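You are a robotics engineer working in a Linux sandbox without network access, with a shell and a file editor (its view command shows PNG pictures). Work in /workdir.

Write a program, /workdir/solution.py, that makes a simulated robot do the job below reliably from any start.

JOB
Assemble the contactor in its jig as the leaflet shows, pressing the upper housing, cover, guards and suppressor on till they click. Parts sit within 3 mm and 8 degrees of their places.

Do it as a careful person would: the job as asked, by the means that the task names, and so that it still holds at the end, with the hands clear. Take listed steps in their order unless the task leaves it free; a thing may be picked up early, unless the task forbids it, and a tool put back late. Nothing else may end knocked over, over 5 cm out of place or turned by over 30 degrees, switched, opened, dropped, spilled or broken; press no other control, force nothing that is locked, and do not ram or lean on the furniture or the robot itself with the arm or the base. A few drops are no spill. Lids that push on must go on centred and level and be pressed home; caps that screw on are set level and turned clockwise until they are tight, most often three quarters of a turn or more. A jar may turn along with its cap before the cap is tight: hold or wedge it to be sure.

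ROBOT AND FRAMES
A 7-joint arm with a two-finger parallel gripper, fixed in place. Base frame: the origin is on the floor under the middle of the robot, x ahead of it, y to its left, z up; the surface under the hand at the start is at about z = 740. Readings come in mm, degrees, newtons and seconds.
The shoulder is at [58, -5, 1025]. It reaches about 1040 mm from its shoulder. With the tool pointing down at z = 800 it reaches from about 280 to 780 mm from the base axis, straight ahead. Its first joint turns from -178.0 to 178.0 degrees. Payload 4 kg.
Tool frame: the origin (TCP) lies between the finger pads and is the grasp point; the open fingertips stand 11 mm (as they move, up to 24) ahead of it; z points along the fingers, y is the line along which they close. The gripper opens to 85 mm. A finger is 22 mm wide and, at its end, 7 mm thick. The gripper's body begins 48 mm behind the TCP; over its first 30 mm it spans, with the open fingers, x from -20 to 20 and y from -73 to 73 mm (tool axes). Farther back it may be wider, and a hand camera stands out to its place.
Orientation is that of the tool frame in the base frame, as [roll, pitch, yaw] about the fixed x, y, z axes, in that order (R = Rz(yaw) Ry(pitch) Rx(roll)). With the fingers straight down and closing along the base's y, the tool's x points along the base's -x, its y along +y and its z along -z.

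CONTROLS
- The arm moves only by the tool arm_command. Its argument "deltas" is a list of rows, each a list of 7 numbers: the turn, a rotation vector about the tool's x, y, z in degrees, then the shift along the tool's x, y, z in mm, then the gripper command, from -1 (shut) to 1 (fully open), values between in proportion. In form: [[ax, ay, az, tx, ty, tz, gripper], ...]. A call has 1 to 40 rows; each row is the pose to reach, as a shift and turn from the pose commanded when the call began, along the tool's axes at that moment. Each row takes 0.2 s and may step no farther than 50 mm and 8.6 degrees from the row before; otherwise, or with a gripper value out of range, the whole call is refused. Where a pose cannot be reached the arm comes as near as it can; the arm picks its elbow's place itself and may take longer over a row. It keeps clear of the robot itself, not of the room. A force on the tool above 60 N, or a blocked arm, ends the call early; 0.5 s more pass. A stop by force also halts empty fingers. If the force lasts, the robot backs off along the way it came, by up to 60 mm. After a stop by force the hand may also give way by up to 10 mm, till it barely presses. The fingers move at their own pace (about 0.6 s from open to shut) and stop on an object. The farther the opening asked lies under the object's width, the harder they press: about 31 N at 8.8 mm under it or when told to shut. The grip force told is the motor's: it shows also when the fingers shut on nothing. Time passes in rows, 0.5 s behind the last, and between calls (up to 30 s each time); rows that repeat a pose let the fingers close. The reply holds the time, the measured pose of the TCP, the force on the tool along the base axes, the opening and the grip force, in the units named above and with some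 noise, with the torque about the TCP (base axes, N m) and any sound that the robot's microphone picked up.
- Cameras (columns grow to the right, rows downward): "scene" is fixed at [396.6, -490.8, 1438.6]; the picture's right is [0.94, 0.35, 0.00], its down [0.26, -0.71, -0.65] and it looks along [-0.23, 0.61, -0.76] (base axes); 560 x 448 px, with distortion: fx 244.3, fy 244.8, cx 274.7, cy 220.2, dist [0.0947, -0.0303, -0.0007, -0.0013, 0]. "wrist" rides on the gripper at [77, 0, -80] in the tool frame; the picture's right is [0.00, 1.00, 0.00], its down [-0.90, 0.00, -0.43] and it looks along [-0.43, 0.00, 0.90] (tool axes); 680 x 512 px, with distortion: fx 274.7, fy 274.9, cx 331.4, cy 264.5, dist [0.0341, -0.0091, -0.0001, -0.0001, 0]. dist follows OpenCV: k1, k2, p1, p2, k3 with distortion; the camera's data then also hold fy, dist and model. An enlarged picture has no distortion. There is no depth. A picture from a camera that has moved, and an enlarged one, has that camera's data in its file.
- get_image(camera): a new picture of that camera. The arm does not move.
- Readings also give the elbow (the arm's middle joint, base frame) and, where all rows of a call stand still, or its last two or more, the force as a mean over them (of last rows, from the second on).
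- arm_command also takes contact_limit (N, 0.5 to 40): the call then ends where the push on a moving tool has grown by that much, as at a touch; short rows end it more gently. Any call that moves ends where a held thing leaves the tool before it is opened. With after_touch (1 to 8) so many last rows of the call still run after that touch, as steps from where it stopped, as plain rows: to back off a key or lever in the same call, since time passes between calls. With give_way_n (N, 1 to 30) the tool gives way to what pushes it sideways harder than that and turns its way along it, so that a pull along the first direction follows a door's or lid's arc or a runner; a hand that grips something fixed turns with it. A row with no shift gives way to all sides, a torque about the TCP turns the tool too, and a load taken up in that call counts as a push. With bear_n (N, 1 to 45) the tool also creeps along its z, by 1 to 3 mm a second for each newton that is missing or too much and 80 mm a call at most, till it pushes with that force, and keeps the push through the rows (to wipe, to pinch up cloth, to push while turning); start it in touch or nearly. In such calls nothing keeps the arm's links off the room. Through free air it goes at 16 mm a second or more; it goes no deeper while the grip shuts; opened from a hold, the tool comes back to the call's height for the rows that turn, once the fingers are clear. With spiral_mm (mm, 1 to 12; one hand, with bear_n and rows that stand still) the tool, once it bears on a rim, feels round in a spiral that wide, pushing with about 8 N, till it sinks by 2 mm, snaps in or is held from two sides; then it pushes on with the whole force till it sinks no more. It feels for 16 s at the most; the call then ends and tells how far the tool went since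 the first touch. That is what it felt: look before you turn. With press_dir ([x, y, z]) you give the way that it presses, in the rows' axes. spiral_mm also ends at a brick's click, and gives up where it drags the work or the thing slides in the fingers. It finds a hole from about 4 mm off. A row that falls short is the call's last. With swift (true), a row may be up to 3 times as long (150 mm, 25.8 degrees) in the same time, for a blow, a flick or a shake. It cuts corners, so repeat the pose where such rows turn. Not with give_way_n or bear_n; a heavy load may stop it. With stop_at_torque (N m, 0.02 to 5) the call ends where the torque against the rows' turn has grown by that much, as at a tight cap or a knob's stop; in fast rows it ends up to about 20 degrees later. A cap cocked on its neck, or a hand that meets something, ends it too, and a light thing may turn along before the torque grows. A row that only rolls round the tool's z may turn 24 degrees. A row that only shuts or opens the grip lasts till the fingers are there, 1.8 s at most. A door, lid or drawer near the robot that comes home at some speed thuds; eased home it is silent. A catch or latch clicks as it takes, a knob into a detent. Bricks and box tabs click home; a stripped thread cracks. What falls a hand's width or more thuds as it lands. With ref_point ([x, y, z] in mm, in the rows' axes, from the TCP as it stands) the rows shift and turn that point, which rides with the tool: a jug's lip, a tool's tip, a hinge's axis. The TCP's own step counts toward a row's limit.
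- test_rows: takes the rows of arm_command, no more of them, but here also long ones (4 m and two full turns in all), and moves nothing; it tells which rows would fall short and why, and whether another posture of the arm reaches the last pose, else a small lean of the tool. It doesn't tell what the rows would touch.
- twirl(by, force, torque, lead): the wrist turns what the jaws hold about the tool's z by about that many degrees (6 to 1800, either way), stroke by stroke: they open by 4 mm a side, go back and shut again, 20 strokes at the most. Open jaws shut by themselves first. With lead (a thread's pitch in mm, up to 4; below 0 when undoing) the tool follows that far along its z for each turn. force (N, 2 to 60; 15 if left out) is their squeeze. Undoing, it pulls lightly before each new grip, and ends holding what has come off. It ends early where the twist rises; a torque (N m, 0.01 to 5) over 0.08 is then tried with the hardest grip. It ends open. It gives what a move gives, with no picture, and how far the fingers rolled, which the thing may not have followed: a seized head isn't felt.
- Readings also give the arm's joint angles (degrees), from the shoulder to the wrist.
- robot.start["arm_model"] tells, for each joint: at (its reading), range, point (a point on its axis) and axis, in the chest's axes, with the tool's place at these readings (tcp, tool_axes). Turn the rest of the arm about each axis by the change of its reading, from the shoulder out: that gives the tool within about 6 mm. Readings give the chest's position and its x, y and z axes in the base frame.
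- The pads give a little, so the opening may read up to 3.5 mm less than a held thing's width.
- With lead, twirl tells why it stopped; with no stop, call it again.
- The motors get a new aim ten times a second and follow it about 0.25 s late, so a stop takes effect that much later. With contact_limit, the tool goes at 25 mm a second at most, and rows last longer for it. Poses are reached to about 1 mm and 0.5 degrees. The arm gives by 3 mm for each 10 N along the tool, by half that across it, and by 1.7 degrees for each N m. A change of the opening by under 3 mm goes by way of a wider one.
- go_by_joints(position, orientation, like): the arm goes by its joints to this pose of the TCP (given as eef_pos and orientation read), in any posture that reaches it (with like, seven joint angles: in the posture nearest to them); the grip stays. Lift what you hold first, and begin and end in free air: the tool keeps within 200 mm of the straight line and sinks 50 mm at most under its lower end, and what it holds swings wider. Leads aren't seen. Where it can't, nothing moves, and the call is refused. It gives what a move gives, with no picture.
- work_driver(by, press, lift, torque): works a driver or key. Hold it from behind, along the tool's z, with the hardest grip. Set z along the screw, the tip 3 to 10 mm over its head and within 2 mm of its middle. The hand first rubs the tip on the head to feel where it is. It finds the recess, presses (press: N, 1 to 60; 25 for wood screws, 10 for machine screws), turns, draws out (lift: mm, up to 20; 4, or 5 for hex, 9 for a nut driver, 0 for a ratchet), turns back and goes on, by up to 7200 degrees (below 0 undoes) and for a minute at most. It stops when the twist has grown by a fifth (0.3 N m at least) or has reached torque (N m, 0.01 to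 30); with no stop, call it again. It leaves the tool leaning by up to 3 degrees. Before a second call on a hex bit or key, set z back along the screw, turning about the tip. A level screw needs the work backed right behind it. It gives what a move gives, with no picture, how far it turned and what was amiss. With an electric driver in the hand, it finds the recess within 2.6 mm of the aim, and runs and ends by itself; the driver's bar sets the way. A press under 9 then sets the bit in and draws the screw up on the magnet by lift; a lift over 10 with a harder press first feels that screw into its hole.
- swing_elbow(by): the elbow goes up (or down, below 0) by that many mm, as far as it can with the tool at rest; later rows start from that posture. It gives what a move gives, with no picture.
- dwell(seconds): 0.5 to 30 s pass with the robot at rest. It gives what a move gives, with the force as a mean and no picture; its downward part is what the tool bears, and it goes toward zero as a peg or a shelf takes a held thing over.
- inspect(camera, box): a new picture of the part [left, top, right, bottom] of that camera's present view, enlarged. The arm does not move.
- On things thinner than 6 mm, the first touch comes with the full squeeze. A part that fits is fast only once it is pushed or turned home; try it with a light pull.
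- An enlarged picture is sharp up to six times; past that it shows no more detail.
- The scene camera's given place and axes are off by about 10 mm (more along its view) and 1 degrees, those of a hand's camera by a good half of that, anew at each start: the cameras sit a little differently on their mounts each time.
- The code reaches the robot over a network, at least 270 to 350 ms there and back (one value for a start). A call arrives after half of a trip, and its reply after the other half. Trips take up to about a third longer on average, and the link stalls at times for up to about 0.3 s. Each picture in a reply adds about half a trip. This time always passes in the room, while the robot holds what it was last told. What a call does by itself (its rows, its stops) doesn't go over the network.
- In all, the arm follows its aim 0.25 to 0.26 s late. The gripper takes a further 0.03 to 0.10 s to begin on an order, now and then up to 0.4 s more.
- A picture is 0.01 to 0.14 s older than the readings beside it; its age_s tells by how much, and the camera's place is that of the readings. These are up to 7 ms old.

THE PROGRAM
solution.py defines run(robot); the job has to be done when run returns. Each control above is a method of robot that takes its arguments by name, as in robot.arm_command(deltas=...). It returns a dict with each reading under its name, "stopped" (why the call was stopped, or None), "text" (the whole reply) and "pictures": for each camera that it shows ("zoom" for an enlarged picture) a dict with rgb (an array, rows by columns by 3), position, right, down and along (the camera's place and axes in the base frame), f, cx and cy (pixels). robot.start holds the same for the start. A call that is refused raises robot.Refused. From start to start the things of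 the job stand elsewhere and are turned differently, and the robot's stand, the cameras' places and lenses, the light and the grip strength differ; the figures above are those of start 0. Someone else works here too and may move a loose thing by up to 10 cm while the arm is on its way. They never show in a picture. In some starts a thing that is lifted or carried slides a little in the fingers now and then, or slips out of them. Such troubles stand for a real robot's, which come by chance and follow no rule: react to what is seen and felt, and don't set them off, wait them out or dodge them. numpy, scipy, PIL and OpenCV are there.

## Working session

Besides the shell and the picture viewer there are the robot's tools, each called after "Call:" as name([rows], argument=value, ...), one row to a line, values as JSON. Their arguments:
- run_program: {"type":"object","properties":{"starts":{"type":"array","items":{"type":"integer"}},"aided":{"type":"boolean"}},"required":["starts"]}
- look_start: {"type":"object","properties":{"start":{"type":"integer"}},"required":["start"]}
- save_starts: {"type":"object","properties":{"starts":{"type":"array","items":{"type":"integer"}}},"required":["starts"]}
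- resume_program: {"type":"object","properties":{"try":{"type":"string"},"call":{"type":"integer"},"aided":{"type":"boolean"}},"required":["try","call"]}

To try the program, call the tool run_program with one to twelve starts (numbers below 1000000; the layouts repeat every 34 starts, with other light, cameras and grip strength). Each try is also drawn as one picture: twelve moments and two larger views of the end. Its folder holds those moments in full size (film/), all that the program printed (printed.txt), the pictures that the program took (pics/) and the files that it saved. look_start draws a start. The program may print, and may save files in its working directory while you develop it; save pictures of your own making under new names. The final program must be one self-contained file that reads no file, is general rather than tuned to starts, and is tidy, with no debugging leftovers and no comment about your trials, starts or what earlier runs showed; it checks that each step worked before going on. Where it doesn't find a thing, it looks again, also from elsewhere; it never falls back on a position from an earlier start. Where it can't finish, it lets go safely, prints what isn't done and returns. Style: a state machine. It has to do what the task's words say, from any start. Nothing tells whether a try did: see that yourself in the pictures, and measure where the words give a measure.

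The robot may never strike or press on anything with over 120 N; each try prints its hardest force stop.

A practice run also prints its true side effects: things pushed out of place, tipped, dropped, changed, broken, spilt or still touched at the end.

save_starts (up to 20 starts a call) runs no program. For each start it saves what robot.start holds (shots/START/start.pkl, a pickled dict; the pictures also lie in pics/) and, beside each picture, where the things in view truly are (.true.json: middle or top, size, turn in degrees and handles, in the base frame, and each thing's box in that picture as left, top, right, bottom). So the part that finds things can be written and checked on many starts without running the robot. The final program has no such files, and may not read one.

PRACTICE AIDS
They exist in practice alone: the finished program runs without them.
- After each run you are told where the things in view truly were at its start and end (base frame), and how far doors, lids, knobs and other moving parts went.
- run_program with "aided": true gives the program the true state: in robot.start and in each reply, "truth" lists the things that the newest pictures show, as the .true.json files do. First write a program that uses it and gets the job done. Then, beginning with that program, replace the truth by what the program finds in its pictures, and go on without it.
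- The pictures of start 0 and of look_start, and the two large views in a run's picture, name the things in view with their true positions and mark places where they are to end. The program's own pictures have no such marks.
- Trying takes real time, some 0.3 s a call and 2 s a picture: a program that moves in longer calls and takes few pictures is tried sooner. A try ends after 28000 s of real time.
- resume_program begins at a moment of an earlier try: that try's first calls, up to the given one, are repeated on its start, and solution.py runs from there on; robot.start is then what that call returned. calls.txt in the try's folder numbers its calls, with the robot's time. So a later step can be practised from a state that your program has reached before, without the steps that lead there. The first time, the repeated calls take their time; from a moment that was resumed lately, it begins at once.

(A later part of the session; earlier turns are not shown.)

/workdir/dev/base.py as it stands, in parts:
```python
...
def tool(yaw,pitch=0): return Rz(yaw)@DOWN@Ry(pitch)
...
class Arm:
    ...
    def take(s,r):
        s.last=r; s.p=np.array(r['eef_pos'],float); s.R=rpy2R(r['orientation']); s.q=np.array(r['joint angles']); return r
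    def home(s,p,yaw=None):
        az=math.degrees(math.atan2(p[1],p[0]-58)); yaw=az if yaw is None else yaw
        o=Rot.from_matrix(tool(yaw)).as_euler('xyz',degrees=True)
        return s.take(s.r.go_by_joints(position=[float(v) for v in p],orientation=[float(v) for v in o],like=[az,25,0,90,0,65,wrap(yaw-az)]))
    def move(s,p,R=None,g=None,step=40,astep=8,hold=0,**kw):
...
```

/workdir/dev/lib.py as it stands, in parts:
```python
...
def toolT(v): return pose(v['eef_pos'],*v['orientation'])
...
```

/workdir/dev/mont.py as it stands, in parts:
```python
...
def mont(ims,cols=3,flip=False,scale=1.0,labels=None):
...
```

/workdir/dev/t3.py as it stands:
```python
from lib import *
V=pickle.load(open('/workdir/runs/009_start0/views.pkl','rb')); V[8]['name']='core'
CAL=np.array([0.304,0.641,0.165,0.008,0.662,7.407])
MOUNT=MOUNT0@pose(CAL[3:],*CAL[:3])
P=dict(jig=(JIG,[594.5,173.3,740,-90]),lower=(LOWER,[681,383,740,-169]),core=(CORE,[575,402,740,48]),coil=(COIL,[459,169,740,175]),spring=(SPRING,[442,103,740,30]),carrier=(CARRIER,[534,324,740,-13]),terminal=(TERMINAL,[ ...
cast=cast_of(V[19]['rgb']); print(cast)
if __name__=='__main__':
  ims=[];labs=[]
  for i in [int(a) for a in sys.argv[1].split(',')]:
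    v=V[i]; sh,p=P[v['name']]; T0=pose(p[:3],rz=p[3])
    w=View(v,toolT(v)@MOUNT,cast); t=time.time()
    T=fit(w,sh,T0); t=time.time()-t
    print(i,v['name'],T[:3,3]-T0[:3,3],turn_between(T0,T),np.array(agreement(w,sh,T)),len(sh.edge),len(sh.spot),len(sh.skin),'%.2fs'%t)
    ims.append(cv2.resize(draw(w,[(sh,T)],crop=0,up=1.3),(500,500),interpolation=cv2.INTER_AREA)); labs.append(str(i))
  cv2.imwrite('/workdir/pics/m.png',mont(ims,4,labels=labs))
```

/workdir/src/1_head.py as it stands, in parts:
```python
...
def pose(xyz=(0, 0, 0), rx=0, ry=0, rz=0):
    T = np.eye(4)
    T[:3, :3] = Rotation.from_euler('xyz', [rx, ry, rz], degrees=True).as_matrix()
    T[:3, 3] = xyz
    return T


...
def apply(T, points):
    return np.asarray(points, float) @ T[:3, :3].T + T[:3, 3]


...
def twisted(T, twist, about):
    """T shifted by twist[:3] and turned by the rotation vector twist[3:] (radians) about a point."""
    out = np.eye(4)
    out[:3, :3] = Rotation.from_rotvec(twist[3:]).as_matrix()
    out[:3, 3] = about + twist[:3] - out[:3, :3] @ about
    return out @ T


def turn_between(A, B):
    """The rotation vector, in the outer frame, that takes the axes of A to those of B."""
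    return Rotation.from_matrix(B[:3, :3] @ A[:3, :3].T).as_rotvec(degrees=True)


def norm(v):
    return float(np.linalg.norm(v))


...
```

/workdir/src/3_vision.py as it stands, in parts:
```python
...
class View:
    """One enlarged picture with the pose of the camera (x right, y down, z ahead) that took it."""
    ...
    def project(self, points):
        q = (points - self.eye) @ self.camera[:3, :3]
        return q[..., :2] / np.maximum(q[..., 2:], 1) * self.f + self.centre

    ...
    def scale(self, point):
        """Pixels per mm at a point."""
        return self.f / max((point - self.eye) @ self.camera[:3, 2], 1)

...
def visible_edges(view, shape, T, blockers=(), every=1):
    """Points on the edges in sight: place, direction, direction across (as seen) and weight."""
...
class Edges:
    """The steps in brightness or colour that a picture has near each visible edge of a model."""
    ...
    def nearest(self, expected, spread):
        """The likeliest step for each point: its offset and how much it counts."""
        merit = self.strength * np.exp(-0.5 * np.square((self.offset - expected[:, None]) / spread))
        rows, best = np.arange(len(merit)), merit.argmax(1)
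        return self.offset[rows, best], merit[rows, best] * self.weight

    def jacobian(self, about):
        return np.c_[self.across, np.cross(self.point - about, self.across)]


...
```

```bash
cd /workdir && ls pics runs/003_start0 runs/003_start0/pics runs/004_start0/pics runs/005_start0/pics runs/009_start0 runs/011_start0 shots/0 shots/0/pics; cat dev/mont.py dev/rect.py; cat solution.py
```

```text
pics:
leaf.png
m.png
m1.png

runs/003_start0:
calls.txt
film
film.png
pics
printed.txt
solution.py

runs/003_start0/pics:
000_scene.json
000_scene.png
000_wrist.json
000_wrist.png
003_wrist.json
003_wrist.png
004_zoom.json
004_zoom.png
005_zoom.json
005_zoom.png
007_zoom.json
007_zoom.png
008_zoom.json
008_zoom.png
009_zoom.json
009_zoom.png

runs/004_start0/pics:
000_scene.json
000_scene.png
000_wrist.json
000_wrist.png
003_wrist.json
003_wrist.png
004_zoom.json
004_zoom.png
006_zoom.json
006_zoom.png
007_zoom.json
007_zoom.png
008_zoom.json
008_zoom.png
009_zoom.json
009_zoom.png
010_zoom.json
010_zoom.png
011_zoom.json
011_zoom.png
012_zoom.json
012_zoom.png
013_zoom.json
013_zoom.png

runs/005_start0/pics:
000_scene.json
000_scene.png
000_wrist.json
000_wrist.png
003_zoom.json
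003_zoom.png
004_zoom.json
004_zoom.png
007_wrist.json
007_wrist.png
008_zoom.json
008_zoom.png
009_zoom.json
009_zoom.png
010_zoom.json
010_zoom.png
011_zoom.json
011_zoom.png
012_zoom.json
012_zoom.png

runs/009_start0:
calls.txt
film
film.png
pics
printed.txt
solution.py
views.pkl

runs/011_start0:
calls.txt
film
film.png
pics
printed.txt
solution.py
views.pkl

shots/0:
pics
start.pkl

shots/0/pics:
000_scene.json
000_scene.png
000_scene.true.json
000_wrist.json
000_wrist.png
000_wrist.true.json
import cv2,glob,sys,numpy as np
def mont(ims,cols=3,flip=False,scale=1.0,labels=None):
    H=max(i.shape[0] for i in ims); W=max(i.shape[1] for i in ims)
    out=np.zeros((H*((len(ims)+cols-1)//cols),W*cols,3),np.uint8)
    for k,i in enumerate(ims):
        if flip: i=i[::-1,::-1]
        i=np.ascontiguousarray(i)
        if labels: cv2.putText(i,labels[k],(5,22),0,0.7,(0,0,255),2)
        out[k//cols*H:k//cols*H+i.shape[0],k%cols*W:k%cols*W+i.shape[1]]=i
    if scale!=1: out=cv2.resize(out,None,fx=scale,fy=scale,interpolation=cv2.INTER_AREA)
    return out
if __name__=='__main__':
    import argparse
    ap=argparse.ArgumentParser(); ap.add_argument('out'); ap.add_argument('files',nargs='+'); ap.add_argument('-c',type=int,default=3); ap.add_argument('-f',action='store_true'); ap.add_argument('-s',type=float,default=1); ap.add_argument('-g',type=float,default=1)
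    a=ap.parse_args()
    ims=[cv2.imread(f) for f in a.files]
    if a.g!=1: ims=[(255*(i/255.)**a.g).astype(np.uint8) for i in ims]
    cv2.imwrite(a.out,mont(ims,a.c,a.f,a.s,[f.split('/')[-1][:-4] for f in a.files]))
import sys; sys.path.insert(0,'/workdir/dev')
from base import *
from mont import mont
CAL=np.array([0.304,0.641,0.165,0.008,0.662,7.407])
Mt=Rot.from_euler('xyz',[-25.48,0,90],degrees=True).as_matrix()
def cam(v):
    R=rpy2R(v['orientation']); M=R@Mt
    return np.array(v['eef_pos'])+R@[77,0,-80.2]+M@CAL[3:], M@Rot.from_rotvec(CAL[:3],degrees=True).as_matrix()
def rect(v,pose,axis,val,ur,vr,k=8,g=0.6,tag=''):
    C,M=cam(v)
    us=np.arange(ur[0]*k,ur[1]*k+1)/k; vs=np.arange(vr[1]*k,vr[0]*k-1,-1)/k
    U,W=np.meshgrid(us,vs); Z=np.full_like(U,val)
    P=np.stack({'z':(U,W,Z),'y':(U,Z,W),'x':(Z,U,W)}[axis],-1)
    P=P@Rz(pose[3]).T+pose[:3]
    Q=(P-C)@M
    im=cv2.remap(v['rgb'][...,::-1].copy(),(Q[...,0]/Q[...,2]*v['f']+v['cx']).astype(np.float32),(Q[...,1]/Q[...,2]*v['f']+v['cy']).astype(np.float32),cv2.INTER_CUBIC)
    im=(255*(im/255.)**g).astype(np.uint8); o=im.copy()
    for u in range(int(np.ceil(ur[0]/5))*5,int(ur[1])+1,5):
        x=int((u-ur[0])*k); cv2.line(o,(x,0),(x,o.shape[0]),(255,0,0) if u%10 else (0,0,255),1)
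    for w in range(int(np.ceil(vr[0]/5))*5,int(vr[1])+1,5):
        y=int((vr[1]-w)*k); cv2.line(o,(0,y),(o.shape[1],y),(255,0,0) if w%10 else (0,0,255),1)
    im=cv2.addWeighted(im,.72,o,.28,0)
    for u in range(int(np.ceil(ur[0]/10))*10,int(ur[1])+1,10): cv2.putText(im,str(u),(int((u-ur[0])*k)-8,im.shape[0]-3),0,.4,(0,0,255),1)
    for w in range(int(np.ceil(vr[0]/10))*10,int(vr[1])+1,10): cv2.putText(im,str(w),(0,int((vr[1]-w)*k)+4),0,.4,(0,0,255),1)
    cv2.putText(im,f'{tag} {axis}={val}',(30,14),0,.5,(0,120,0),2)
    return im
def pack(ims,W=2000):
    x=y=h=0; pos=[]
    for i in ims:
        if x+i.shape[1]>W: x=0;y+=h+4;h=0
        pos.append((x,y)); x+=i.shape[1]+4; h=max(h,i.shape[0])
    out=np.zeros((y+h,W,3),np.uint8)
    for (x,y),i in zip(pos,ims): out[y:y+i.shape[0],x:x+i.shape[1]]=i
    return out
POSE=dict(jig=[594.5,173.3,740,-90],lower=[681,383,740,-169],core=[575,402,740,48],coil=[459,169,740,175],spring=[442,103,740,30],carrier=[534,324,740,-13],terminal=[599,-40,740,5],bridge=[502,196,740,82],bridge2=[666,134,740,102],upper=[447,288,740,86],cover=[659,279,740,-132],guard=[729,-161,740,-18],supp=[519,-2,740,-16])
POSE={k:np.array(v,float) for k,v in POSE.items()}
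V=pickle.load(open('/workdir/runs/009_start0/views.pkl','rb'))
def R_(i,axis,val,ur,vr,k=8,g=0.6):
    v=V[i]; p=POSE[v['name']]; C,M=cam(v); c=Rz(-p[3])@(C-p[:3])
    if val=='auto': pass
    if axis!='z': val=abs(val)*np.sign(c['xy'.index(axis)])
    return rect(v,p,axis,val,ur,vr,k,g,str(i))
import numpy as np, cv2, math, pickle
from scipy.spatial.transform import Rotation as Rot

def rpy2R(o): return Rot.from_euler('xyz', o, degrees=True).as_matrix()
def Rz(a):
    a=math.radians(a); c,s=math.cos(a),math.sin(a)
    return np.array([[c,-s,0],[s,c,0],[0,0,1.]])
def Ry(a):
    a=math.radians(a); c,s=math.cos(a),math.sin(a)
    return np.array([[c,0,s],[0,1,0],[-s,0,c]])
def Rx(a):
    a=math.radians(a); c,s=math.cos(a),math.sin(a)
    return np.array([[1,0,0],[0,c,-s],[0,s,c]])
DOWN=np.diag([1.,-1,-1])
def tool(yaw,pitch=0): return Rz(yaw)@DOWN@Ry(pitch)
def wrap(a): return (a+180)%360-180
class Arm:
    def __init__(s,robot):
        s.r=robot; s.take(robot.start); s.g=1.0
    def take(s,r):
        s.last=r; s.p=np.array(r['eef_pos'],float); s.R=rpy2R(r['orientation']); s.q=np.array(r['joint angles']); return r
    def home(s,p,yaw=None):
        az=math.degrees(math.atan2(p[1],p[0]-58)); yaw=az if yaw is None else yaw
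        o=Rot.from_matrix(tool(yaw)).as_euler('xyz',degrees=True)
        return s.take(s.r.go_by_joints(position=[float(v) for v in p],orientation=[float(v) for v in o],like=[az,25,0,90,0,65,wrap(yaw-az)]))
    def move(s,p,R=None,g=None,step=40,astep=8,hold=0,**kw):
        R=s.R if R is None else R; g=s.g if g is None else g
        p=np.array(p,float)
        az0=math.degrees(math.atan2(s.p[1],s.p[0]-58)); az1=math.degrees(math.atan2(p[1],p[0]-58))
        y0=math.degrees(math.atan2(s.R[1,1],s.R[0,1]))+90; y1=math.degrees(math.atan2(R[1,1],R[0,1]))+90
        y0=az0+wrap(y0-az0); y1=az1+wrap(y1-az1)
        T0=Rz(-y0)@s.R; T1=Rz(-y1)@R; rv=Rot.from_matrix(T0.T@T1).as_rotvec()
        d=s.R.T@(p-s.p)
        n=max(1,int(math.ceil(max(np.linalg.norm(d)/step,math.hypot(y1-y0,np.degrees(np.linalg.norm(rv)))/astep))))
        rows=[]
        for i in range(1,n+1):
            Ri=Rz(y0+(y1-y0)*i/n)@T0@Rot.from_rotvec(rv*i/n).as_matrix()
            rows.append(list(Rot.from_matrix(s.R.T@Ri).as_rotvec(degrees=True))+list(d*i/n)+[g])
        rows+= [rows[-1]]*hold
        s.g=g
        return s.take(s.r.arm_command(deltas=[[float(v) for v in x] for x in rows],**kw))
CAM=np.array([77,0,-80.2])
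def snap(a,robot,box,out,name):
    a.take(robot.dwell(seconds=0.5))
    q=robot.inspect(camera='wrist',box=box)
    out.append(dict(q['pictures']['zoom'],eef_pos=list(a.p),orientation=a.last['orientation'],name=name,truth=q.get('truth')))
    return out[-1]
def run(robot):
    a=Arm(robot); out=[]
    a.home([560,0,1050])
    a.move([560,0,1080],tool(0,20))
    z=snap(a,robot,[60,60,620,380],out,'first')
    im=z['rgb'].astype(np.float32); im/=np.percentile(im.reshape(-1,3),70,axis=0)
    m=((im[...,2]<0.55*im[...,1])&(im[...,1]>0.8*im[...,0])&(im[...,1]<1.05*im[...,0])).astype(np.uint8)
    m=cv2.morphologyEx(m,cv2.MORPH_CLOSE,np.ones((3,5),np.uint8))
    n,l,st,c=cv2.connectedComponentsWithStats(m)
    M=np.array([z['right'],z['down'],z['along']]).T
    best=None
    for i in range(1,n):
        d=M@[(c[i,0]-z['cx'])/z['f'],(c[i,1]-z['cy'])/z['f'],1]; W=z['position']+d*(750-z['position'][2])/d[2]
        if 500<W[0]<680 and abs(W[1])<260 and (best is None or st[i,2]>best[0]): best=(st[i,2],W)
    J=best[1]+[42.6,0,0]; print(J)
    az=math.degrees(math.atan2(J[1],J[0]-58))
    for yaw,tilt,off,dist in ((0,0,25,230),(-80,0,5,230),(-150,0,5,230),(-90,20,0,330),(80,0,5,230),(150,0,5,230),(0,25,0,230)):
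        R=tool(yaw+az,tilt); d=R@Ry(off)@[-.43,0,.903]
        a.move(J-dist*d-R@CAM,R)
        h=140/dist*275/2; cy=264-275*math.tan(math.radians(off))
        snap(a,robot,[int(331-h*1.33),int(cy-h),int(331+h*1.33),int(cy+h)],out,'jig')
    for i,dx in enumerate((-250,-50,150)):
        for dy in (-280,0,280)[::1 if i%2==0 else -1]:
            P=np.array([J[0]+dx,J[1]+dy,740]); R=tool(0,25)
            C=P+[0,0,330]
            r=np.hypot(C[0]-58,C[1])
            if r>760: C[:2]=[58,0]+(C[:2]-[58,0])*760/r
            a.move(C-R@CAM,R)
            q=(P-C)@R@Rot.from_euler('xyz',[-25.48,0,90],degrees=True).as_matrix(); u,v=q[:2]/q[2]*275+[331,264]
            snap(a,robot,[int(u-170),int(v-128),int(u+170),int(v+128)],out,'survey')
    a.move([450,0,1050],tool(60))
    s=robot.start['pictures']['scene']; q=(a.p+[0,0,60]-s['position'])@np.array([s['right'],s['down'],s['along']]).T; u,v=q[:2]/q[2]*s['f']+[s['cx'],s['cy']]
    q=robot.inspect(camera='scene',box=[int(u-65),int(v-52),int(u+65),int(v+52)])
    out.append(dict(q['pictures']['zoom'],eef_pos=list(a.p),orientation=a.last['orientation'],name='scene'))
    pickle.dump(out,open('views.pkl','wb'))
```

View /workdir/start0/pics/000_scene.png

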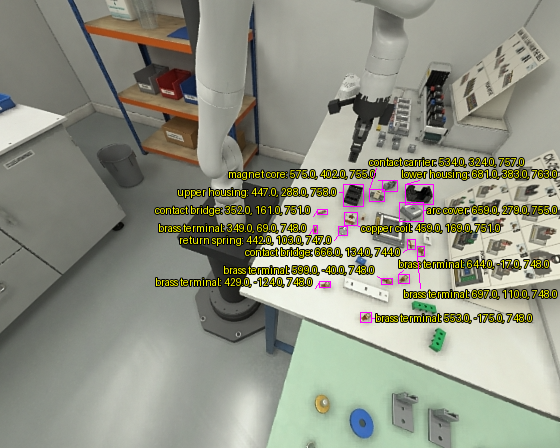

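View /workdir/pics/leaf.png

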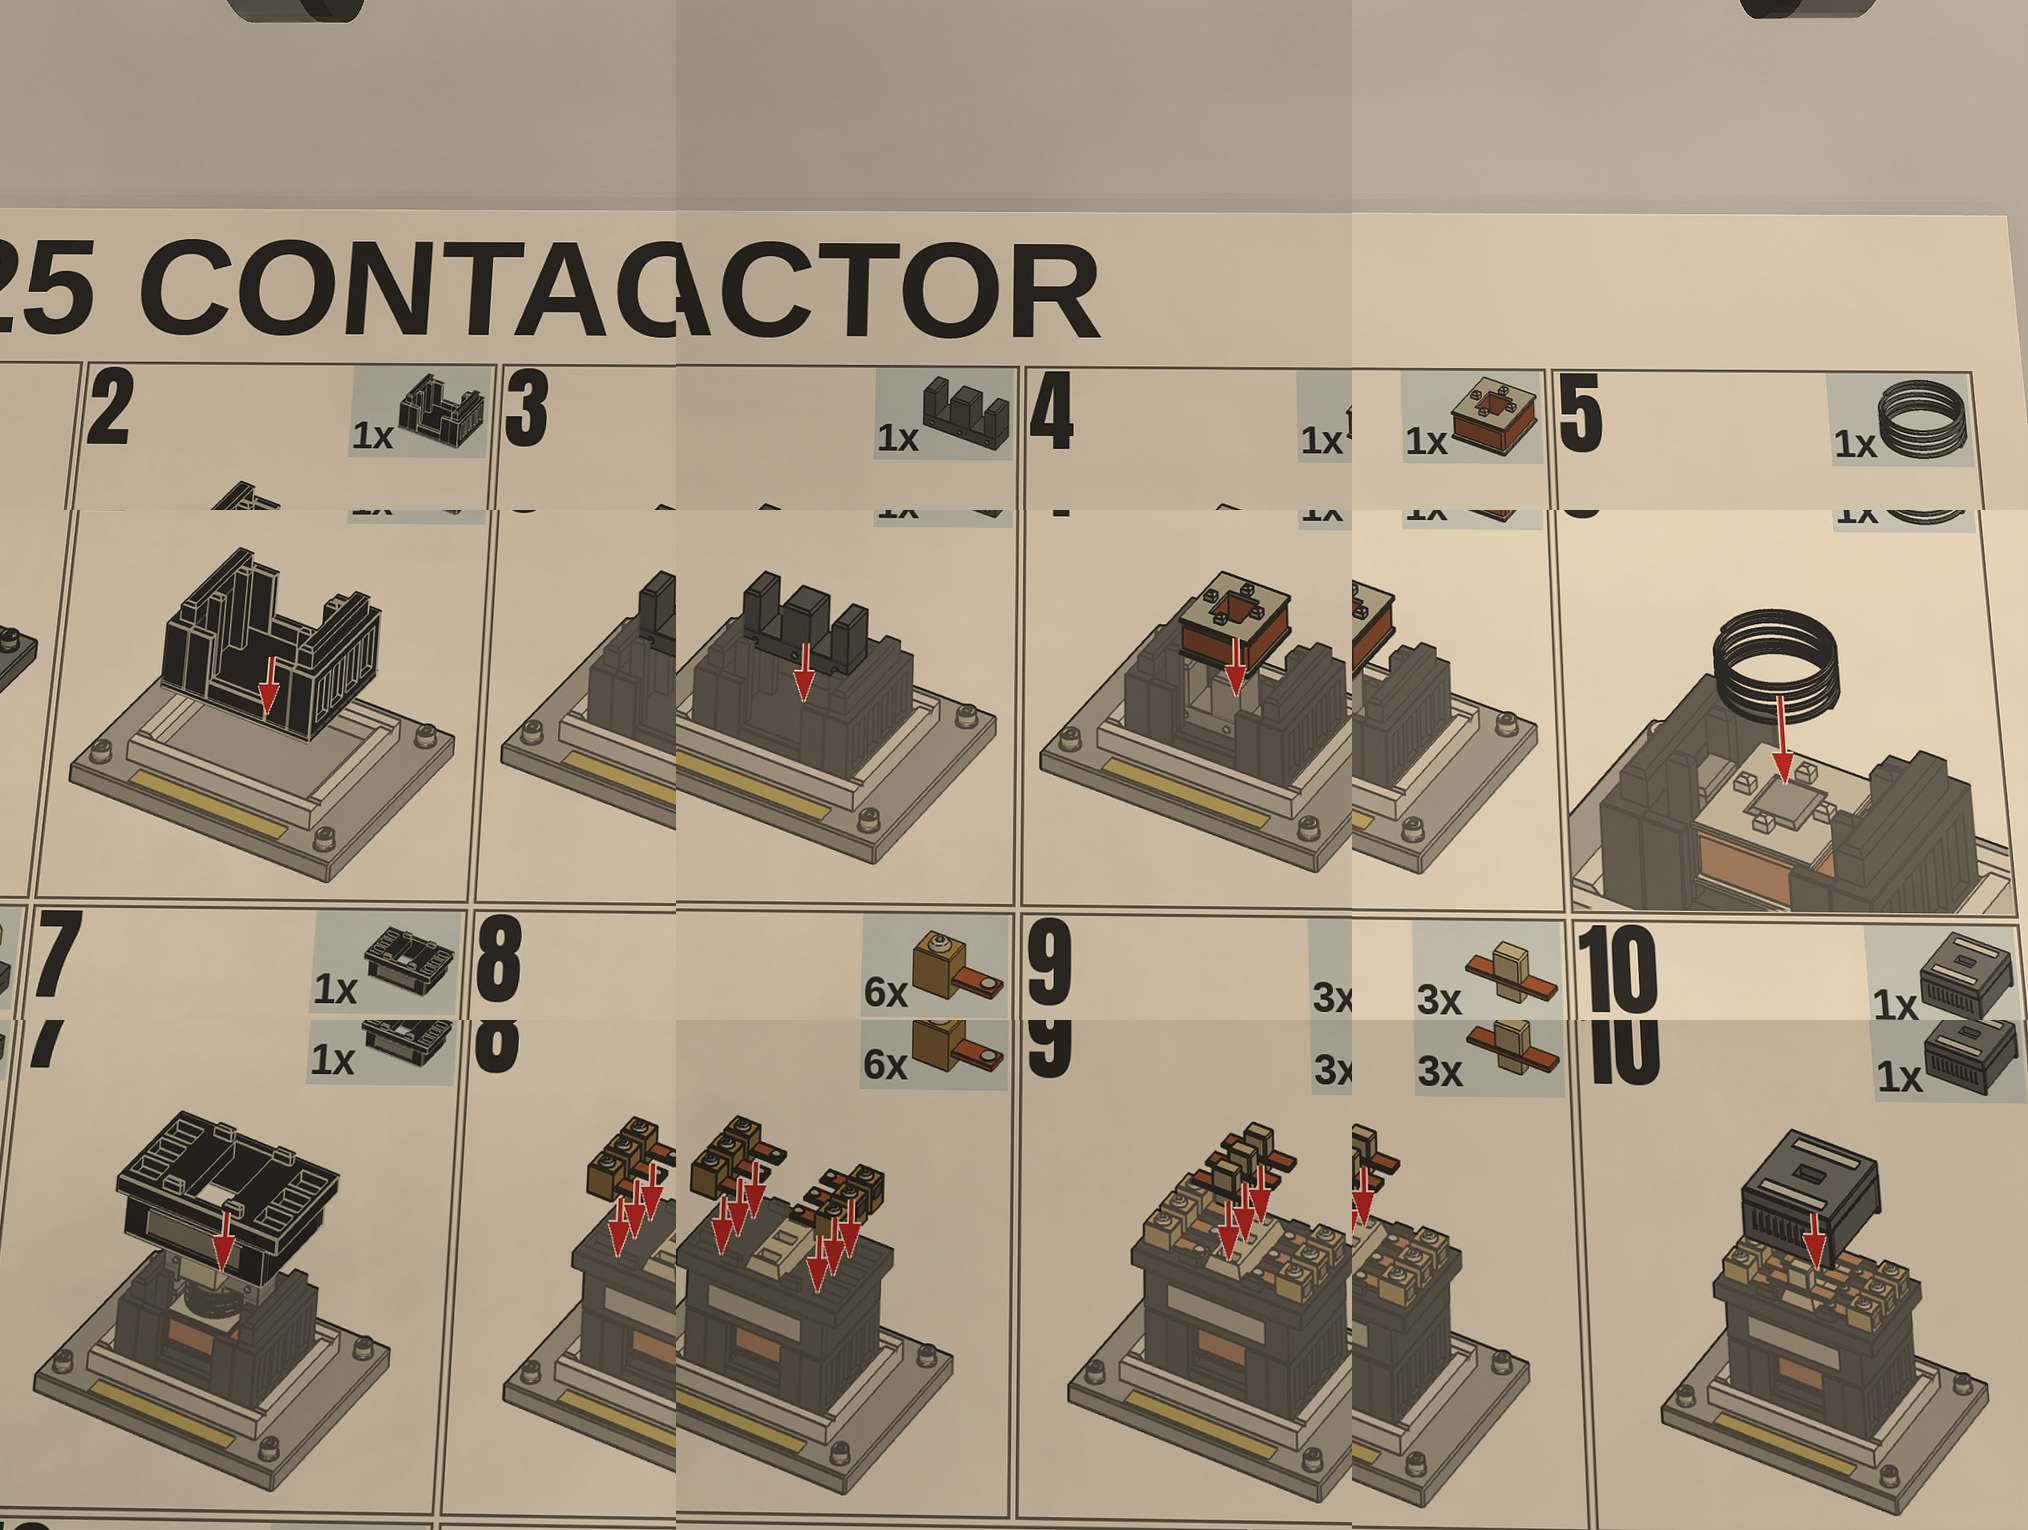

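```bash
cd /workdir && python3 -c "
import json
for s in (0,1,7,9):
    t=json.load(open(f'shots/{s}/pics/000_scene.true.json'))
    print(s, t if s==0 else '')
" | cut -c1-3500
```

```text
0 {'time_s': 0.0, 'things': [{'name': 'lower housing', 'centre': [681.0, 383.0, 763.0], 'size': [76.0, 54.0, 46.0], 'yaw': -169.0, 'tilt': 0, 'foot_top_z': [740.0, 786.0], 'box': [405, 184, 433, 204]}, {'name': 'magnet core', 'centre': [575.0, 402.0, 755.0], 'size': [52.0, 16.0, 30.0], 'yaw': 48.0, 'tilt': 0, 'foot_top_z': [740.0, 770.0], 'box': [382, 180, 397, 191]}, {'name': 'copper coil', 'centre': [459.0, 169.0, 751.0], 'size': [34.0, 38.0, 23.0], 'yaw': 175.0, 'tilt': 0, 'foot_top_z': [740.0, 763.0], 'box': [344, 212, 357, 225]}, {'name': 'return spring', 'centre': [442.0, 103.0, 747.0], 'size': [32.0, 32.0, 14.0], 'yaw': 30.0, 'tilt': 0, 'foot_top_z': [740.0, 754.0], 'box': [338, 226, 347, 235]}, {'name': 'contact carrier', 'centre': [534.0, 324.0, 757.0], 'size': [52.0, 42.0, 33.0], 'yaw': -13.0, 'tilt': 0, 'foot_top_z': [740.0, 773.0], 'box': [369, 189, 384, 201]}, {'name': 'brass terminal', 'centre': [349.0, 69.0, 748.0], 'size': [30.0, 11.0, 17.0], 'yaw': 99.0, 'tilt': 0, 'foot_top_z': [740.0, 757.0], 'box': [313, 225, 317, 233]}, {'name': 'brass terminal', 'centre': [429.0, -124.0, 748.0], 'size': [30.0, 11.0, 17.0], 'yaw': 33.0, 'tilt': 0, 'foot_top_z': [740.0, 757.0], 'box': [319, 281, 330, 287]}, {'name': 'brass terminal', 'centre': [599.0, -40.0, 748.0], 'size': [30.0, 11.0, 17.0], 'yaw': 5.0, 'tilt': 0, 'foot_top_z': [740.0, 757.0], 'box': [381, 278, 392, 284]}, {'name': 'brass terminal', 'centre': [644.0, -17.0, 748.0], 'size': [30.0, 11.0, 17.0], 'yaw': 52.0, 'tilt': 0, 'foot_top_z': [740.0, 757.0], 'box': [398, 274, 409, 283]}, {'name': 'brass terminal', 'centre':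 [697.0, 110.0, 748.0], 'size': [30.0, 11.0, 17.0], 'yaw': 106.0, 'tilt': 0, 'foot_top_z': [740.0, 757.0], 'box': [417, 246, 424, 256]}, {'name': 'brass terminal', 'centre': [553.0, -175.0, 748.0], 'size': [30.0, 11.0, 17.0], 'yaw': 49.0, 'tilt': 0, 'foot_top_z': [740.0, 757.0], 'box': [360, 312, 371, 322]}, {'name': 'contact bridge', 'centre': [502.0, 196.0, 751.0], 'size': [36.0, 8.0, 22.0], 'yaw': 82.0, 'tilt': 0, 'foot_top_z': [740.0, 762.0]}, {'name': 'contact bridge', 'centre': [352.0, 161.0, 751.0], 'size': [36.0, 8.0, 22.0], 'yaw': 45.0, 'tilt': 0, 'foot_top_z': [740.0, 762.0], 'box': [317, 209, 327, 214]}, {'name': 'contact bridge', 'centre': [666.0, 134.0, 744.0], 'size': [36.0, 8.0, 22.0], 'yaw': 102.0, 'tilt': 90, 'foot_top_z': [740.0, 748.0], 'box': [407, 239, 415, 249]}, {'name': 'upper housing', 'centre': [447.0, 288.0, 758.0], 'size': [90.0, 54.0, 36.0], 'yaw': 86.0, 'tilt': 0, 'foot_top_z': [740.0, 776.0], 'box': [343, 184, 363, 206]}, {'name': 'arc cover', 'centre': [659.0, 279.0, 755.0], 'size': [50.0, 54.0, 30.0], 'yaw': -132.0, 'tilt': 0, 'foot_top_z': [740.0, 770.0], 'box': [399, 202, 423, 221]}]}
1 
7 
9 
```

```bash
cd /workdir/dev && cat > t4.py <<'E'
from t3 import *
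ims=[];labs=[]
for i in [int(a) for a in sys.argv[1].split(',')]:
    v=V[i]; sh,p=P[v['name']]; T0=pose(p[:3],rz=p[3])
    w=View(v,toolT(v)@MOUNT,cast)
    im=np.ascontiguousarray((255*(w.rgb[...,::-1]/255.)**0.6).astype(np.uint8))
    c=apply(T0,sh.middle); u,vv=w.project(c); h=sh.radius*1.05*w.scale(c)
    im=cv2.getRectSubPix(im,(int(2*h),int(2*h)),(float(u),float(vv)))
    ims.append(cv2.resize(im,(400,400),interpolation=cv2.INTER_CUBIC)); labs.append(str(i))
cv2.imwrite('/workdir/pics/m.png',mont(ims,5,labels=labs))
E
python3 t4.py 31,32,33,34,35,37,38,39,40,41,63,64,65,66,59,60,61,19,20,21
```

```text
[1.06 1.   0.9 ]
```

View /workdir/pics/m.png

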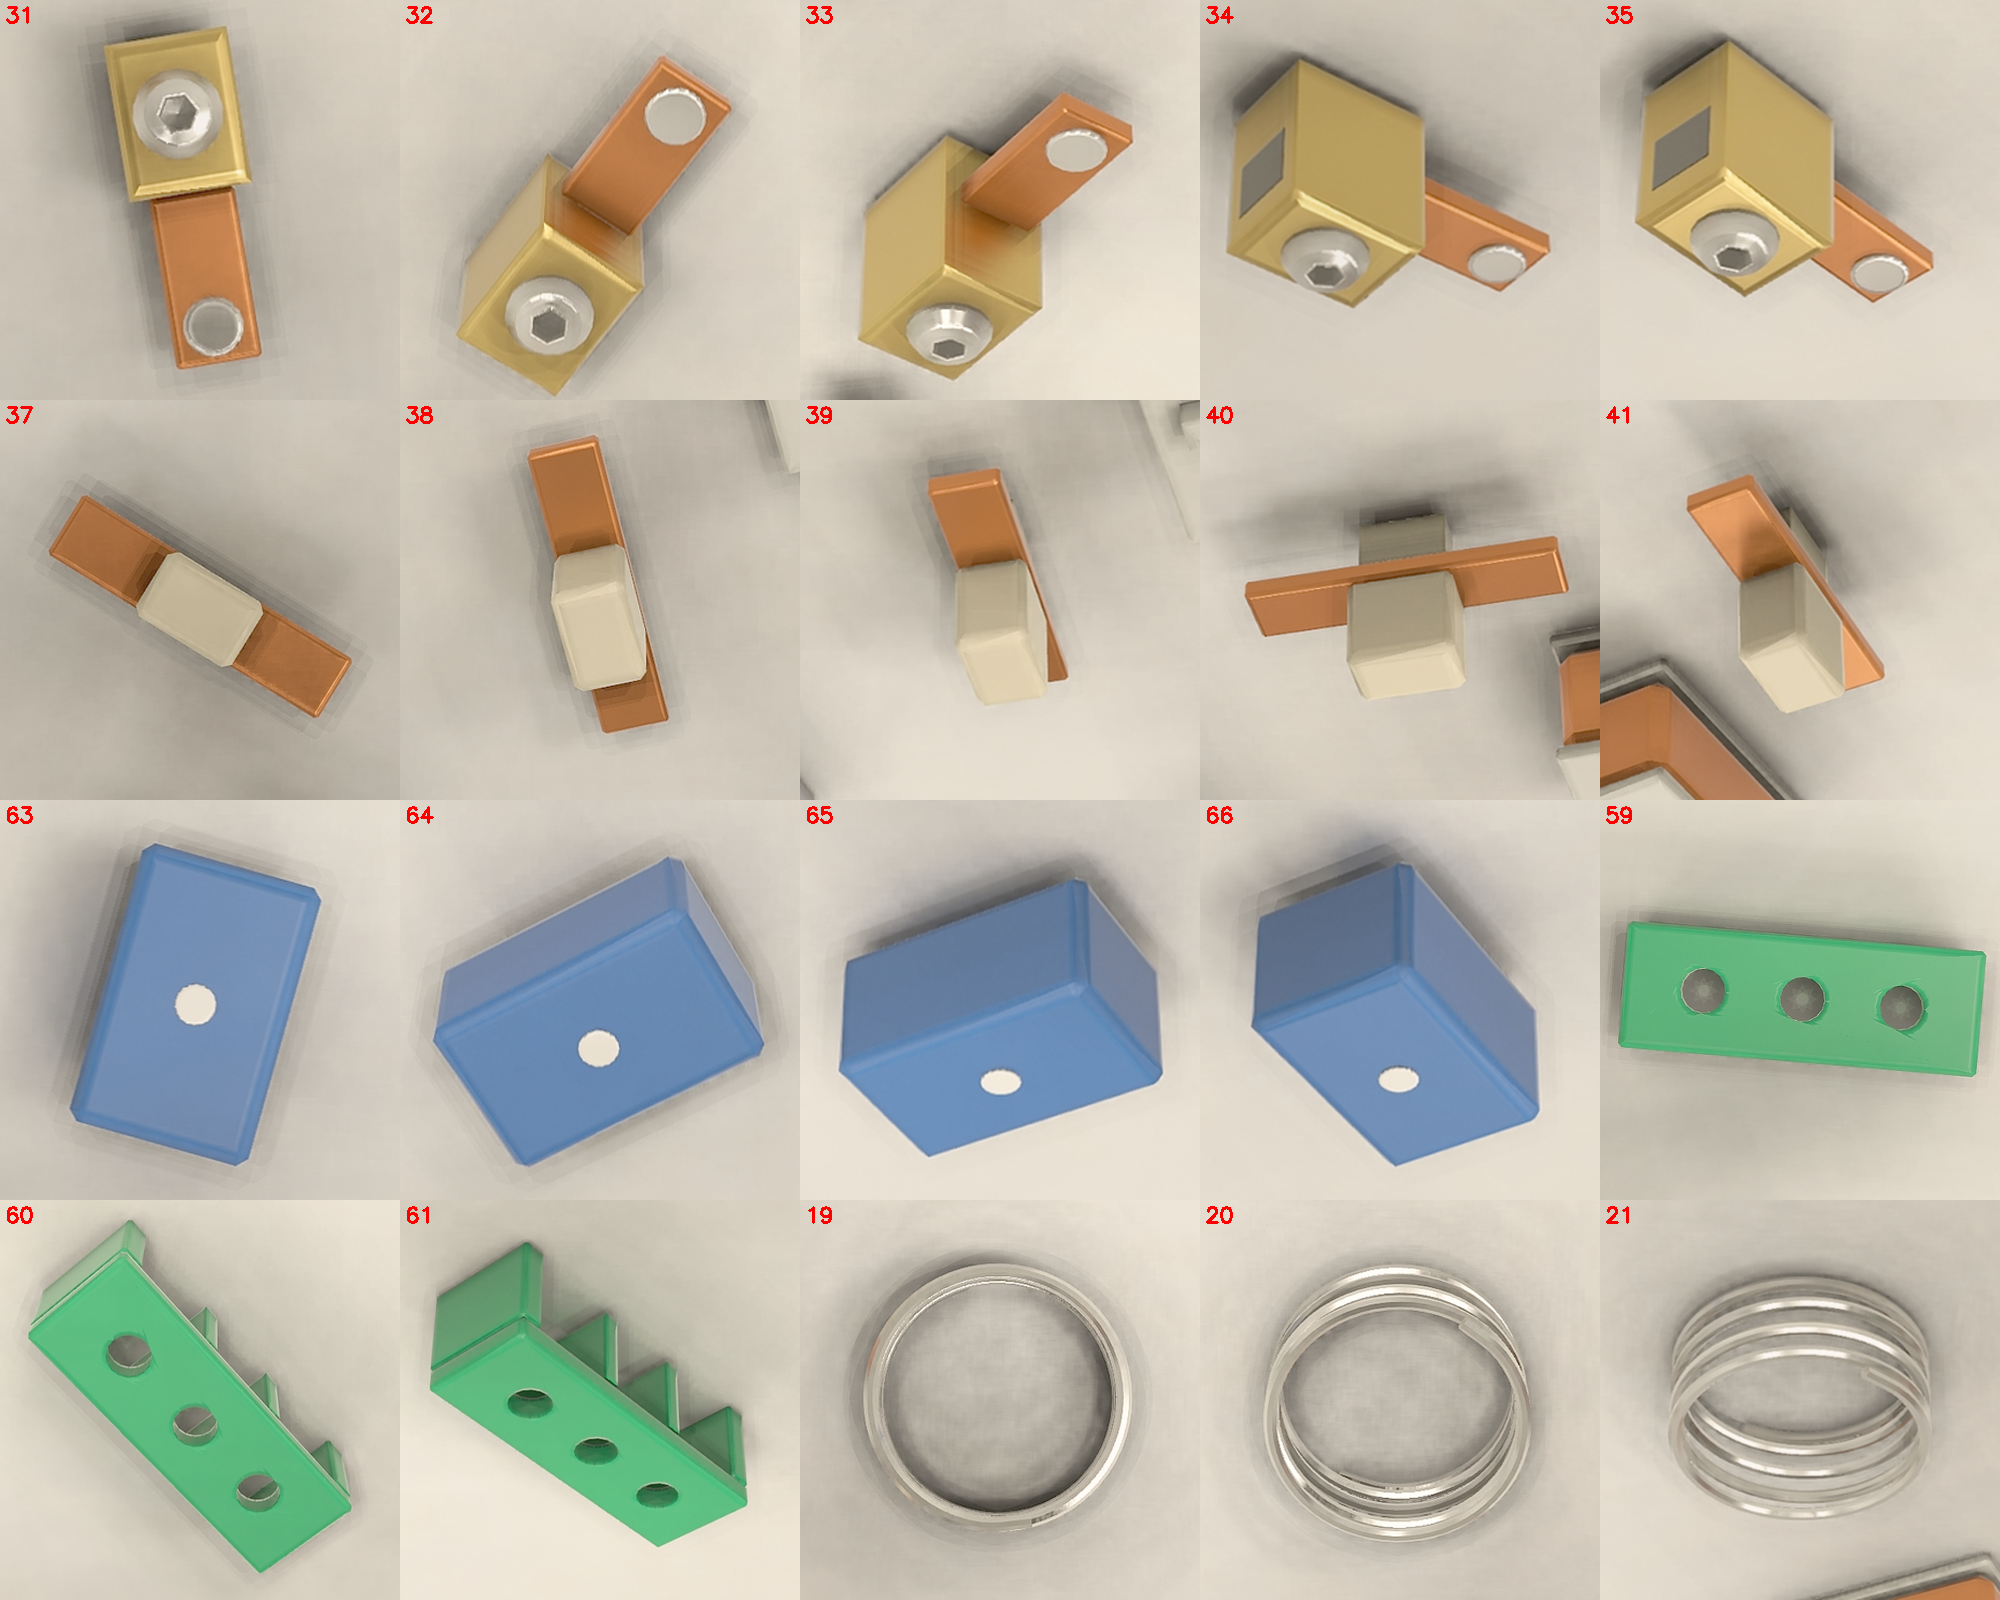

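```bash
cd /workdir/dev && cat > tune.py <<'E'
from t3 import *
import copy
def tune(sh,T0,views,sym=(True,True),blockers=(),iters=5,verbose=True,free_z=False,reach0=2.0):
    sh=copy.copy(sh); E0=sh.edge.copy(); C0=sh.corners.copy()
    keys={}; D=[]
    B=np.zeros((len(E0),3,0)); cols=[]
    for i,(p,a) in enumerate(zip(E0,sh.along)):
        mark=np.abs(sh.face_a[i]-sh.face_b[i]).sum()==0
        if np.abs(a).max()<0.99 and not mark: continue
        for ax in range(3):
            if abs(a[ax])>0.05 or (mark and ax<2 and np.abs(a).max()<0.999): continue
            val=round(p[ax],1); sg=1
            if ax<2 and sym[ax]: sg=np.sign(val); val=abs(val)
            k=keys.setdefault(('xyz'[ax],val,'m' if mark else ''),len(keys)); cols.append((i,ax,k,sg))
    B=np.zeros((len(E0),3,len(keys)))
    for i,ax,k,sg in cols: B[i,ax,k]=sg
    d=np.zeros(len(keys)); Ts=[fit(w,sh,T0,blockers=blockers) for w in views]
    Tm=T0.copy(); Tm[:2,3]=np.mean([T[:2,3] for T in Ts],0); Tm=twisted(Tm,np.r_[0,0,0,0,0,np.radians(np.mean([turn_between(T0,T)[2] for T in Ts]))],Tm[:3,3])
    tw=np.zeros((len(views)+1,6))
    for it,reach in enumerate([reach0,reach0*.75,1.0,0.7,0.5,0.4]):
        sh.edge=E0+B@d
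        n=len(keys); N=n+6*(len(views)+1); H=np.zeros((N,N)); g=np.zeros(N); cnt=np.zeros(n)
        for j,w in enumerate(views):
            about=Tm[:3,3]; T=twisted(Tm,tw[0]+tw[j+1],about)
            sh2=copy.copy(sh); 
            # visibility from the original geometry
            sh2.edge=E0; p0=visible_edges(w,sh2,T,blockers)[0]
            loc=apply(inv(T),p0); 
            if not len(loc): continue
            al=visible_edges(w,sh2,T,blockers)[1]@T[:3,:3]
            dist=np.linalg.norm(loc[:,None]-E0[None],axis=2)+5*(1-np.abs(al@sh.along.T)); idx=dist.argmin(1)
            e=Edges(w,sh2,T,reach+np.abs(d).max()+.3,blockers)
            Jd=np.einsum('ni,nik->nk',e.across@T[:3,:3],B[idx]); exp=Jd@d
            off,wt=e.nearest(exp,max(reach*.5,.2)); wt=wt/0.25
            J=np.zeros((len(off),N)); J[:,:n]=Jd; J[:,n:n+6]=e.jacobian(about); J[:,n+6*(j+1):n+6*(j+2)]=e.jacobian(about)
            H+=J.T*wt@J; g+=J.T*wt@(off-exp); cnt+=(Jd**2*wt[:,None]).sum(0)
        pr=np.r_[np.full(n,1/1.0**2),1/np.r_[5,5,5 if free_z else .02,np.radians([.02,.02,5])]**2,np.tile(1/np.r_[.12,.12,.12,np.radians([.1,.1,.1])]**2,len(views))]
        x=np.r_[d,tw.ravel()]; dx=np.linalg.solve(H+np.diag(pr),g-pr*x); x+=dx; d=x[:n]; tw=x[n:].reshape(-1,6)
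    sd=np.sqrt(np.diag(np.linalg.inv(H+np.diag(pr))))[:n]
    if verbose:
        print('  pose',tw[0][:3]+Tm[:3,3]-T0[:3,3])
        print('  '+'  '.join('%s%s %.1f>%.1f(%.1f)'%(k[0],k[2],k[1],k[1]+d[i],sd[i]) for k,i in sorted(keys.items()) if sd[i]<.6))
    return twisted(Tm,tw[0],Tm[:3,3])
if __name__=='__main__':
  for name in sys.argv[1].split(','):
    sh,p=P[name]; T0=pose(p[:3],rz=p[3])
    vs=[View(v,toolT(v)@MOUNT,cast) for v in V if v['name']==name]
    print(name,len(vs)); tune(sh,T0,vs,sym=(name!='terminal',True))
E
python3 tune.py jig,lower,core,coil,carrier,terminal,bridge,upper,cover,guard,supp
```

```text
[1.06 1.   0.9 ]
jig 6
  pose [ 0.4  0.2 -0. ]
  xm 38.0>38.0(0.2)  x 38.5>39.4(0.1)  x 46.5>46.5(0.1)  x 65.0>64.7(0.1)  y 27.5>27.6(0.1)  y 35.5>35.6(0.1)  ym 38.1>38.4(0.1)  ym 47.1>47.4(0.1)  y 49.5>49.4(0.1)  z 0.0>-1.0(0.2)  z 10.0>10.4(0.1)  zm 10.0>10.1(0.2)  z 20.0>19.7(0.1)
lower 2
  pose [-0.39  0.44  0.  ]
  x 15.0>14.9(0.1)  x 20.0>19.3(0.1)  x 26.5>26.4(0.2)  x 34.0>34.1(0.1)  x 38.0>38.0(0.1)  y 8.5>8.1(0.3)  y 12.5>12.7(0.2)  y 23.0>22.7(0.2)  y 24.0>23.4(0.2)  y 27.0>26.9(0.1)  z 0.0>0.6(0.3)  z 12.0>12.8(0.3)  z 34.0>34.9(0.3)  z 44.0>44.2(0.3)  z 46.0>46.1(0.3)
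core 5
  pose [-0.47 -0.47  0.  ]
  x 5.8>6.0(0.2)  x 7.0>6.9(0.1)  x 18.0>18.0(0.1)  x 19.2>19.1(0.2)  x 24.8>24.9(0.2)  x 26.0>25.9(0.1)  y 6.8>6.7(0.2)  y 8.0>7.9(0.1)  z 0.0>-0.1(0.2)  z 9.0>10.0(0.2)  z 28.8>29.1(0.1)  z 30.0>30.0(0.2)
coil 6
  pose [-0.35 -0.2   0.  ]
  x 2.0>2.1(0.2)  xm 7.5>7.5(0.1)  x 9.3>8.7(0.2)  x 13.3>13.4(0.2)  x 16.0>16.1(0.2)  x 17.0>17.0(0.1)  y 2.0>2.1(0.2)  ym 8.5>8.5(0.1)  y 9.6>9.2(0.2)  y 13.6>13.5(0.2)  y 18.0>18.1(0.2)  y 19.0>18.9(0.1)  z 0.0>0.2(0.2)  z 2.0>2.6(0.2)  z 17.0>17.0(0.1)  z 19.0>19.0(0.1)  zm 19.0>19.0(0.1)  z 23.0>22.5(0.2)
carrier 6
  pose [0.68 0.18 0.  ]
  xm 5.3>5.2(0.1)  x 7.0>7.0(0.6)  x 8.0>7.7(0.1)  x 10.5>9.9(0.2)  x 18.0>18.0(0.3)  x 26.0>26.0(0.1)  ym 2.8>2.8(0.1)  y 8.0>8.0(0.1)  ym 11.7>12.1(0.1)  ym 17.3>17.8(0.1)  y 19.0>19.0(0.2)  y 21.0>21.2(0.1)  z 0.0>1.0(0.2)  z 7.0>7.9(0.3)  z 15.0>16.2(0.2)  z 33.0>33.0(0.2)  zm 33.0>33.1(0.1)
terminal 6
  pose [0.14 0.43 0.  ]
  x -15.0>-15.1(0.2)  x 1.0>0.9(0.2)  x 15.0>14.8(0.1)  y 4.0>3.9(0.1)  y 5.5>5.6(0.1)  z 0.0>0.9(0.2)  z 6.0>6.4(0.2)  z 8.0>8.9(0.2)  zm 8.6>9.3(0.2)  z 15.0>16.4(0.2)  zm 15.0>15.0(0.2)
bridge 6
  pose [-0.55 -0.4  -0.  ]
  x 5.0>5.1(0.2)  x 6.0>6.0(0.1)  x 18.0>17.9(0.1)  y 2.5>2.1(0.2)  y 4.0>4.0(0.1)  z 0.0>0.1(0.4)  z 8.0>7.9(0.2)  z 10.4>10.3(0.2)  z 22.0>22.0(0.2)
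upper 6
  pose [-0.27  0.31  0.  ]
  xm 11.0>10.8(0.1)  x 12.0>11.9(0.2)  x 22.0>21.5(0.2)  xm 27.5>27.6(0.1)  x 38.0>38.1(0.1)  xm 42.5>42.3(0.1)  x 45.0>44.9(0.1)  ym 6.0>5.8(0.1)  ym 8.5>9.1(0.1)  y 20.5>20.0(0.1)  ym 20.5>20.8(0.1)  ym 21.5>21.9(0.1)  y 24.0>23.7(0.1)  y 27.0>26.8(0.0)  z 0.0>0.4(0.2)  z 21.0>20.8(0.2)  z 30.0>30.2(0.1)  zm 30.0>30.2(0.1)  z 36.0>35.5(0.2)
cover 4
  pose [0.24 0.47 0.  ]
  xm 7.3>7.3(0.2)  xm 18.0>18.0(0.1)  x 25.0>25.0(0.1)  ym 4.3>4.3(0.1)  ym 15.0>15.0(0.1)  ym 22.0>22.0(0.1)  y 24.3>24.2(0.5)  y 27.0>26.9(0.1)  z 0.0>0.1(0.5)  z 4.0>4.0(0.3)  z 30.0>29.9(0.2)  zm 30.0>30.1(0.2)
guard 4
  pose [ 0.1  -0.53  0.  ]
  x 9.5>9.4(0.1)  y 6.1>6.2(0.3)  y 8.4>8.7(0.3)  y 23.0>23.1(0.3)  y 27.0>26.9(0.1)  z 0.0>0.1(0.3)  z 2.0>2.0(0.4)  z 15.0>15.1(0.3)  z 18.0>19.3(0.2)  zm 18.0>19.2(0.2)
supp 6
  pose [-0.19  0.22 -0.  ]
  x 14.0>13.9(0.1)  y 9.0>9.0(0.1)  z 6.0>4.9(0.1)  z 20.0>19.9(0.1)  zm 20.0>20.3(0.1)
```

```bash
cd /workdir && cat dev/base.py > solution.py && cat >> solution.py <<'E'
def run(robot):
    np.set_printoptions(precision=2,suppress=True,linewidth=200)
    a=Arm(robot); a.g=-0.6
    a.home([560,0,1000])
    def err(p,R): return np.r_[a.p-p,Rot.from_matrix(a.R@R.T).as_rotvec(degrees=True)]
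    def rel(ds,**kw):
        rows=[[float(v) for v in list(a.R.T@np.array(d[3:]))+list(a.R.T@np.array(d[:3]))+[a.g]] for d in ds]
        return a.take(robot.arm_command(deltas=rows,**kw))
    for k,(p,yaw) in enumerate((([600,170,860],0),([640,-170,860],-90),([590,0,860],90))):
        p=np.array(p,float); R=tool(yaw)
        a.move(p+[-80,100,30],R); a.move(p,R); print('arrive',err(p,R),a.last['clock'])
        for i in range(2): a.take(robot.dwell(seconds=1.0)); print(' dwell',err(p,R))
        for i in range(5):
            e=err(p,R); rel([-0.6*e]); print(' corr',err(p,R))
        for i in range(3):
            p=p-[0,0,4]; rel([[0,0,-4,0,0,0]]); print(' down',err(p,R))
        for i in range(2):
            p=p-[0,0,4]; rel([[0,0,-4,0,0,0]],contact_limit=5); print(' downc',err(p,R),a.last['wrist_force'])
        for i in range(3):
            ds=[np.r_[r*math.cos(j*1.7),r*math.sin(j*1.7),r*math.sin(j*2.3),0.3*r*math.cos(j*2.1),.3*r*math.sin(j*2.1),.3*r*math.cos(j*1.3)] for j,r in enumerate(np.linspace(3,0,14))]
            e=err(p,R)*(i>0); rel([d-e for d in ds]); print(' dither',err(p,R))
        for d in ([.5,0,0],[.5,0,0],[.5,0,0],[-.5,0,0],[-.5,0,0],[-.5,0,0],[0,.5,0],[0,.5,0],[0,.5,0],[0,-.5,0],[0,-.5,0],[0,-.5,0]):
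            q=a.p.copy(); rel([d+[0,0,0]]); print(' step',d,a.p-q)
E
```

```text
(no output)
```

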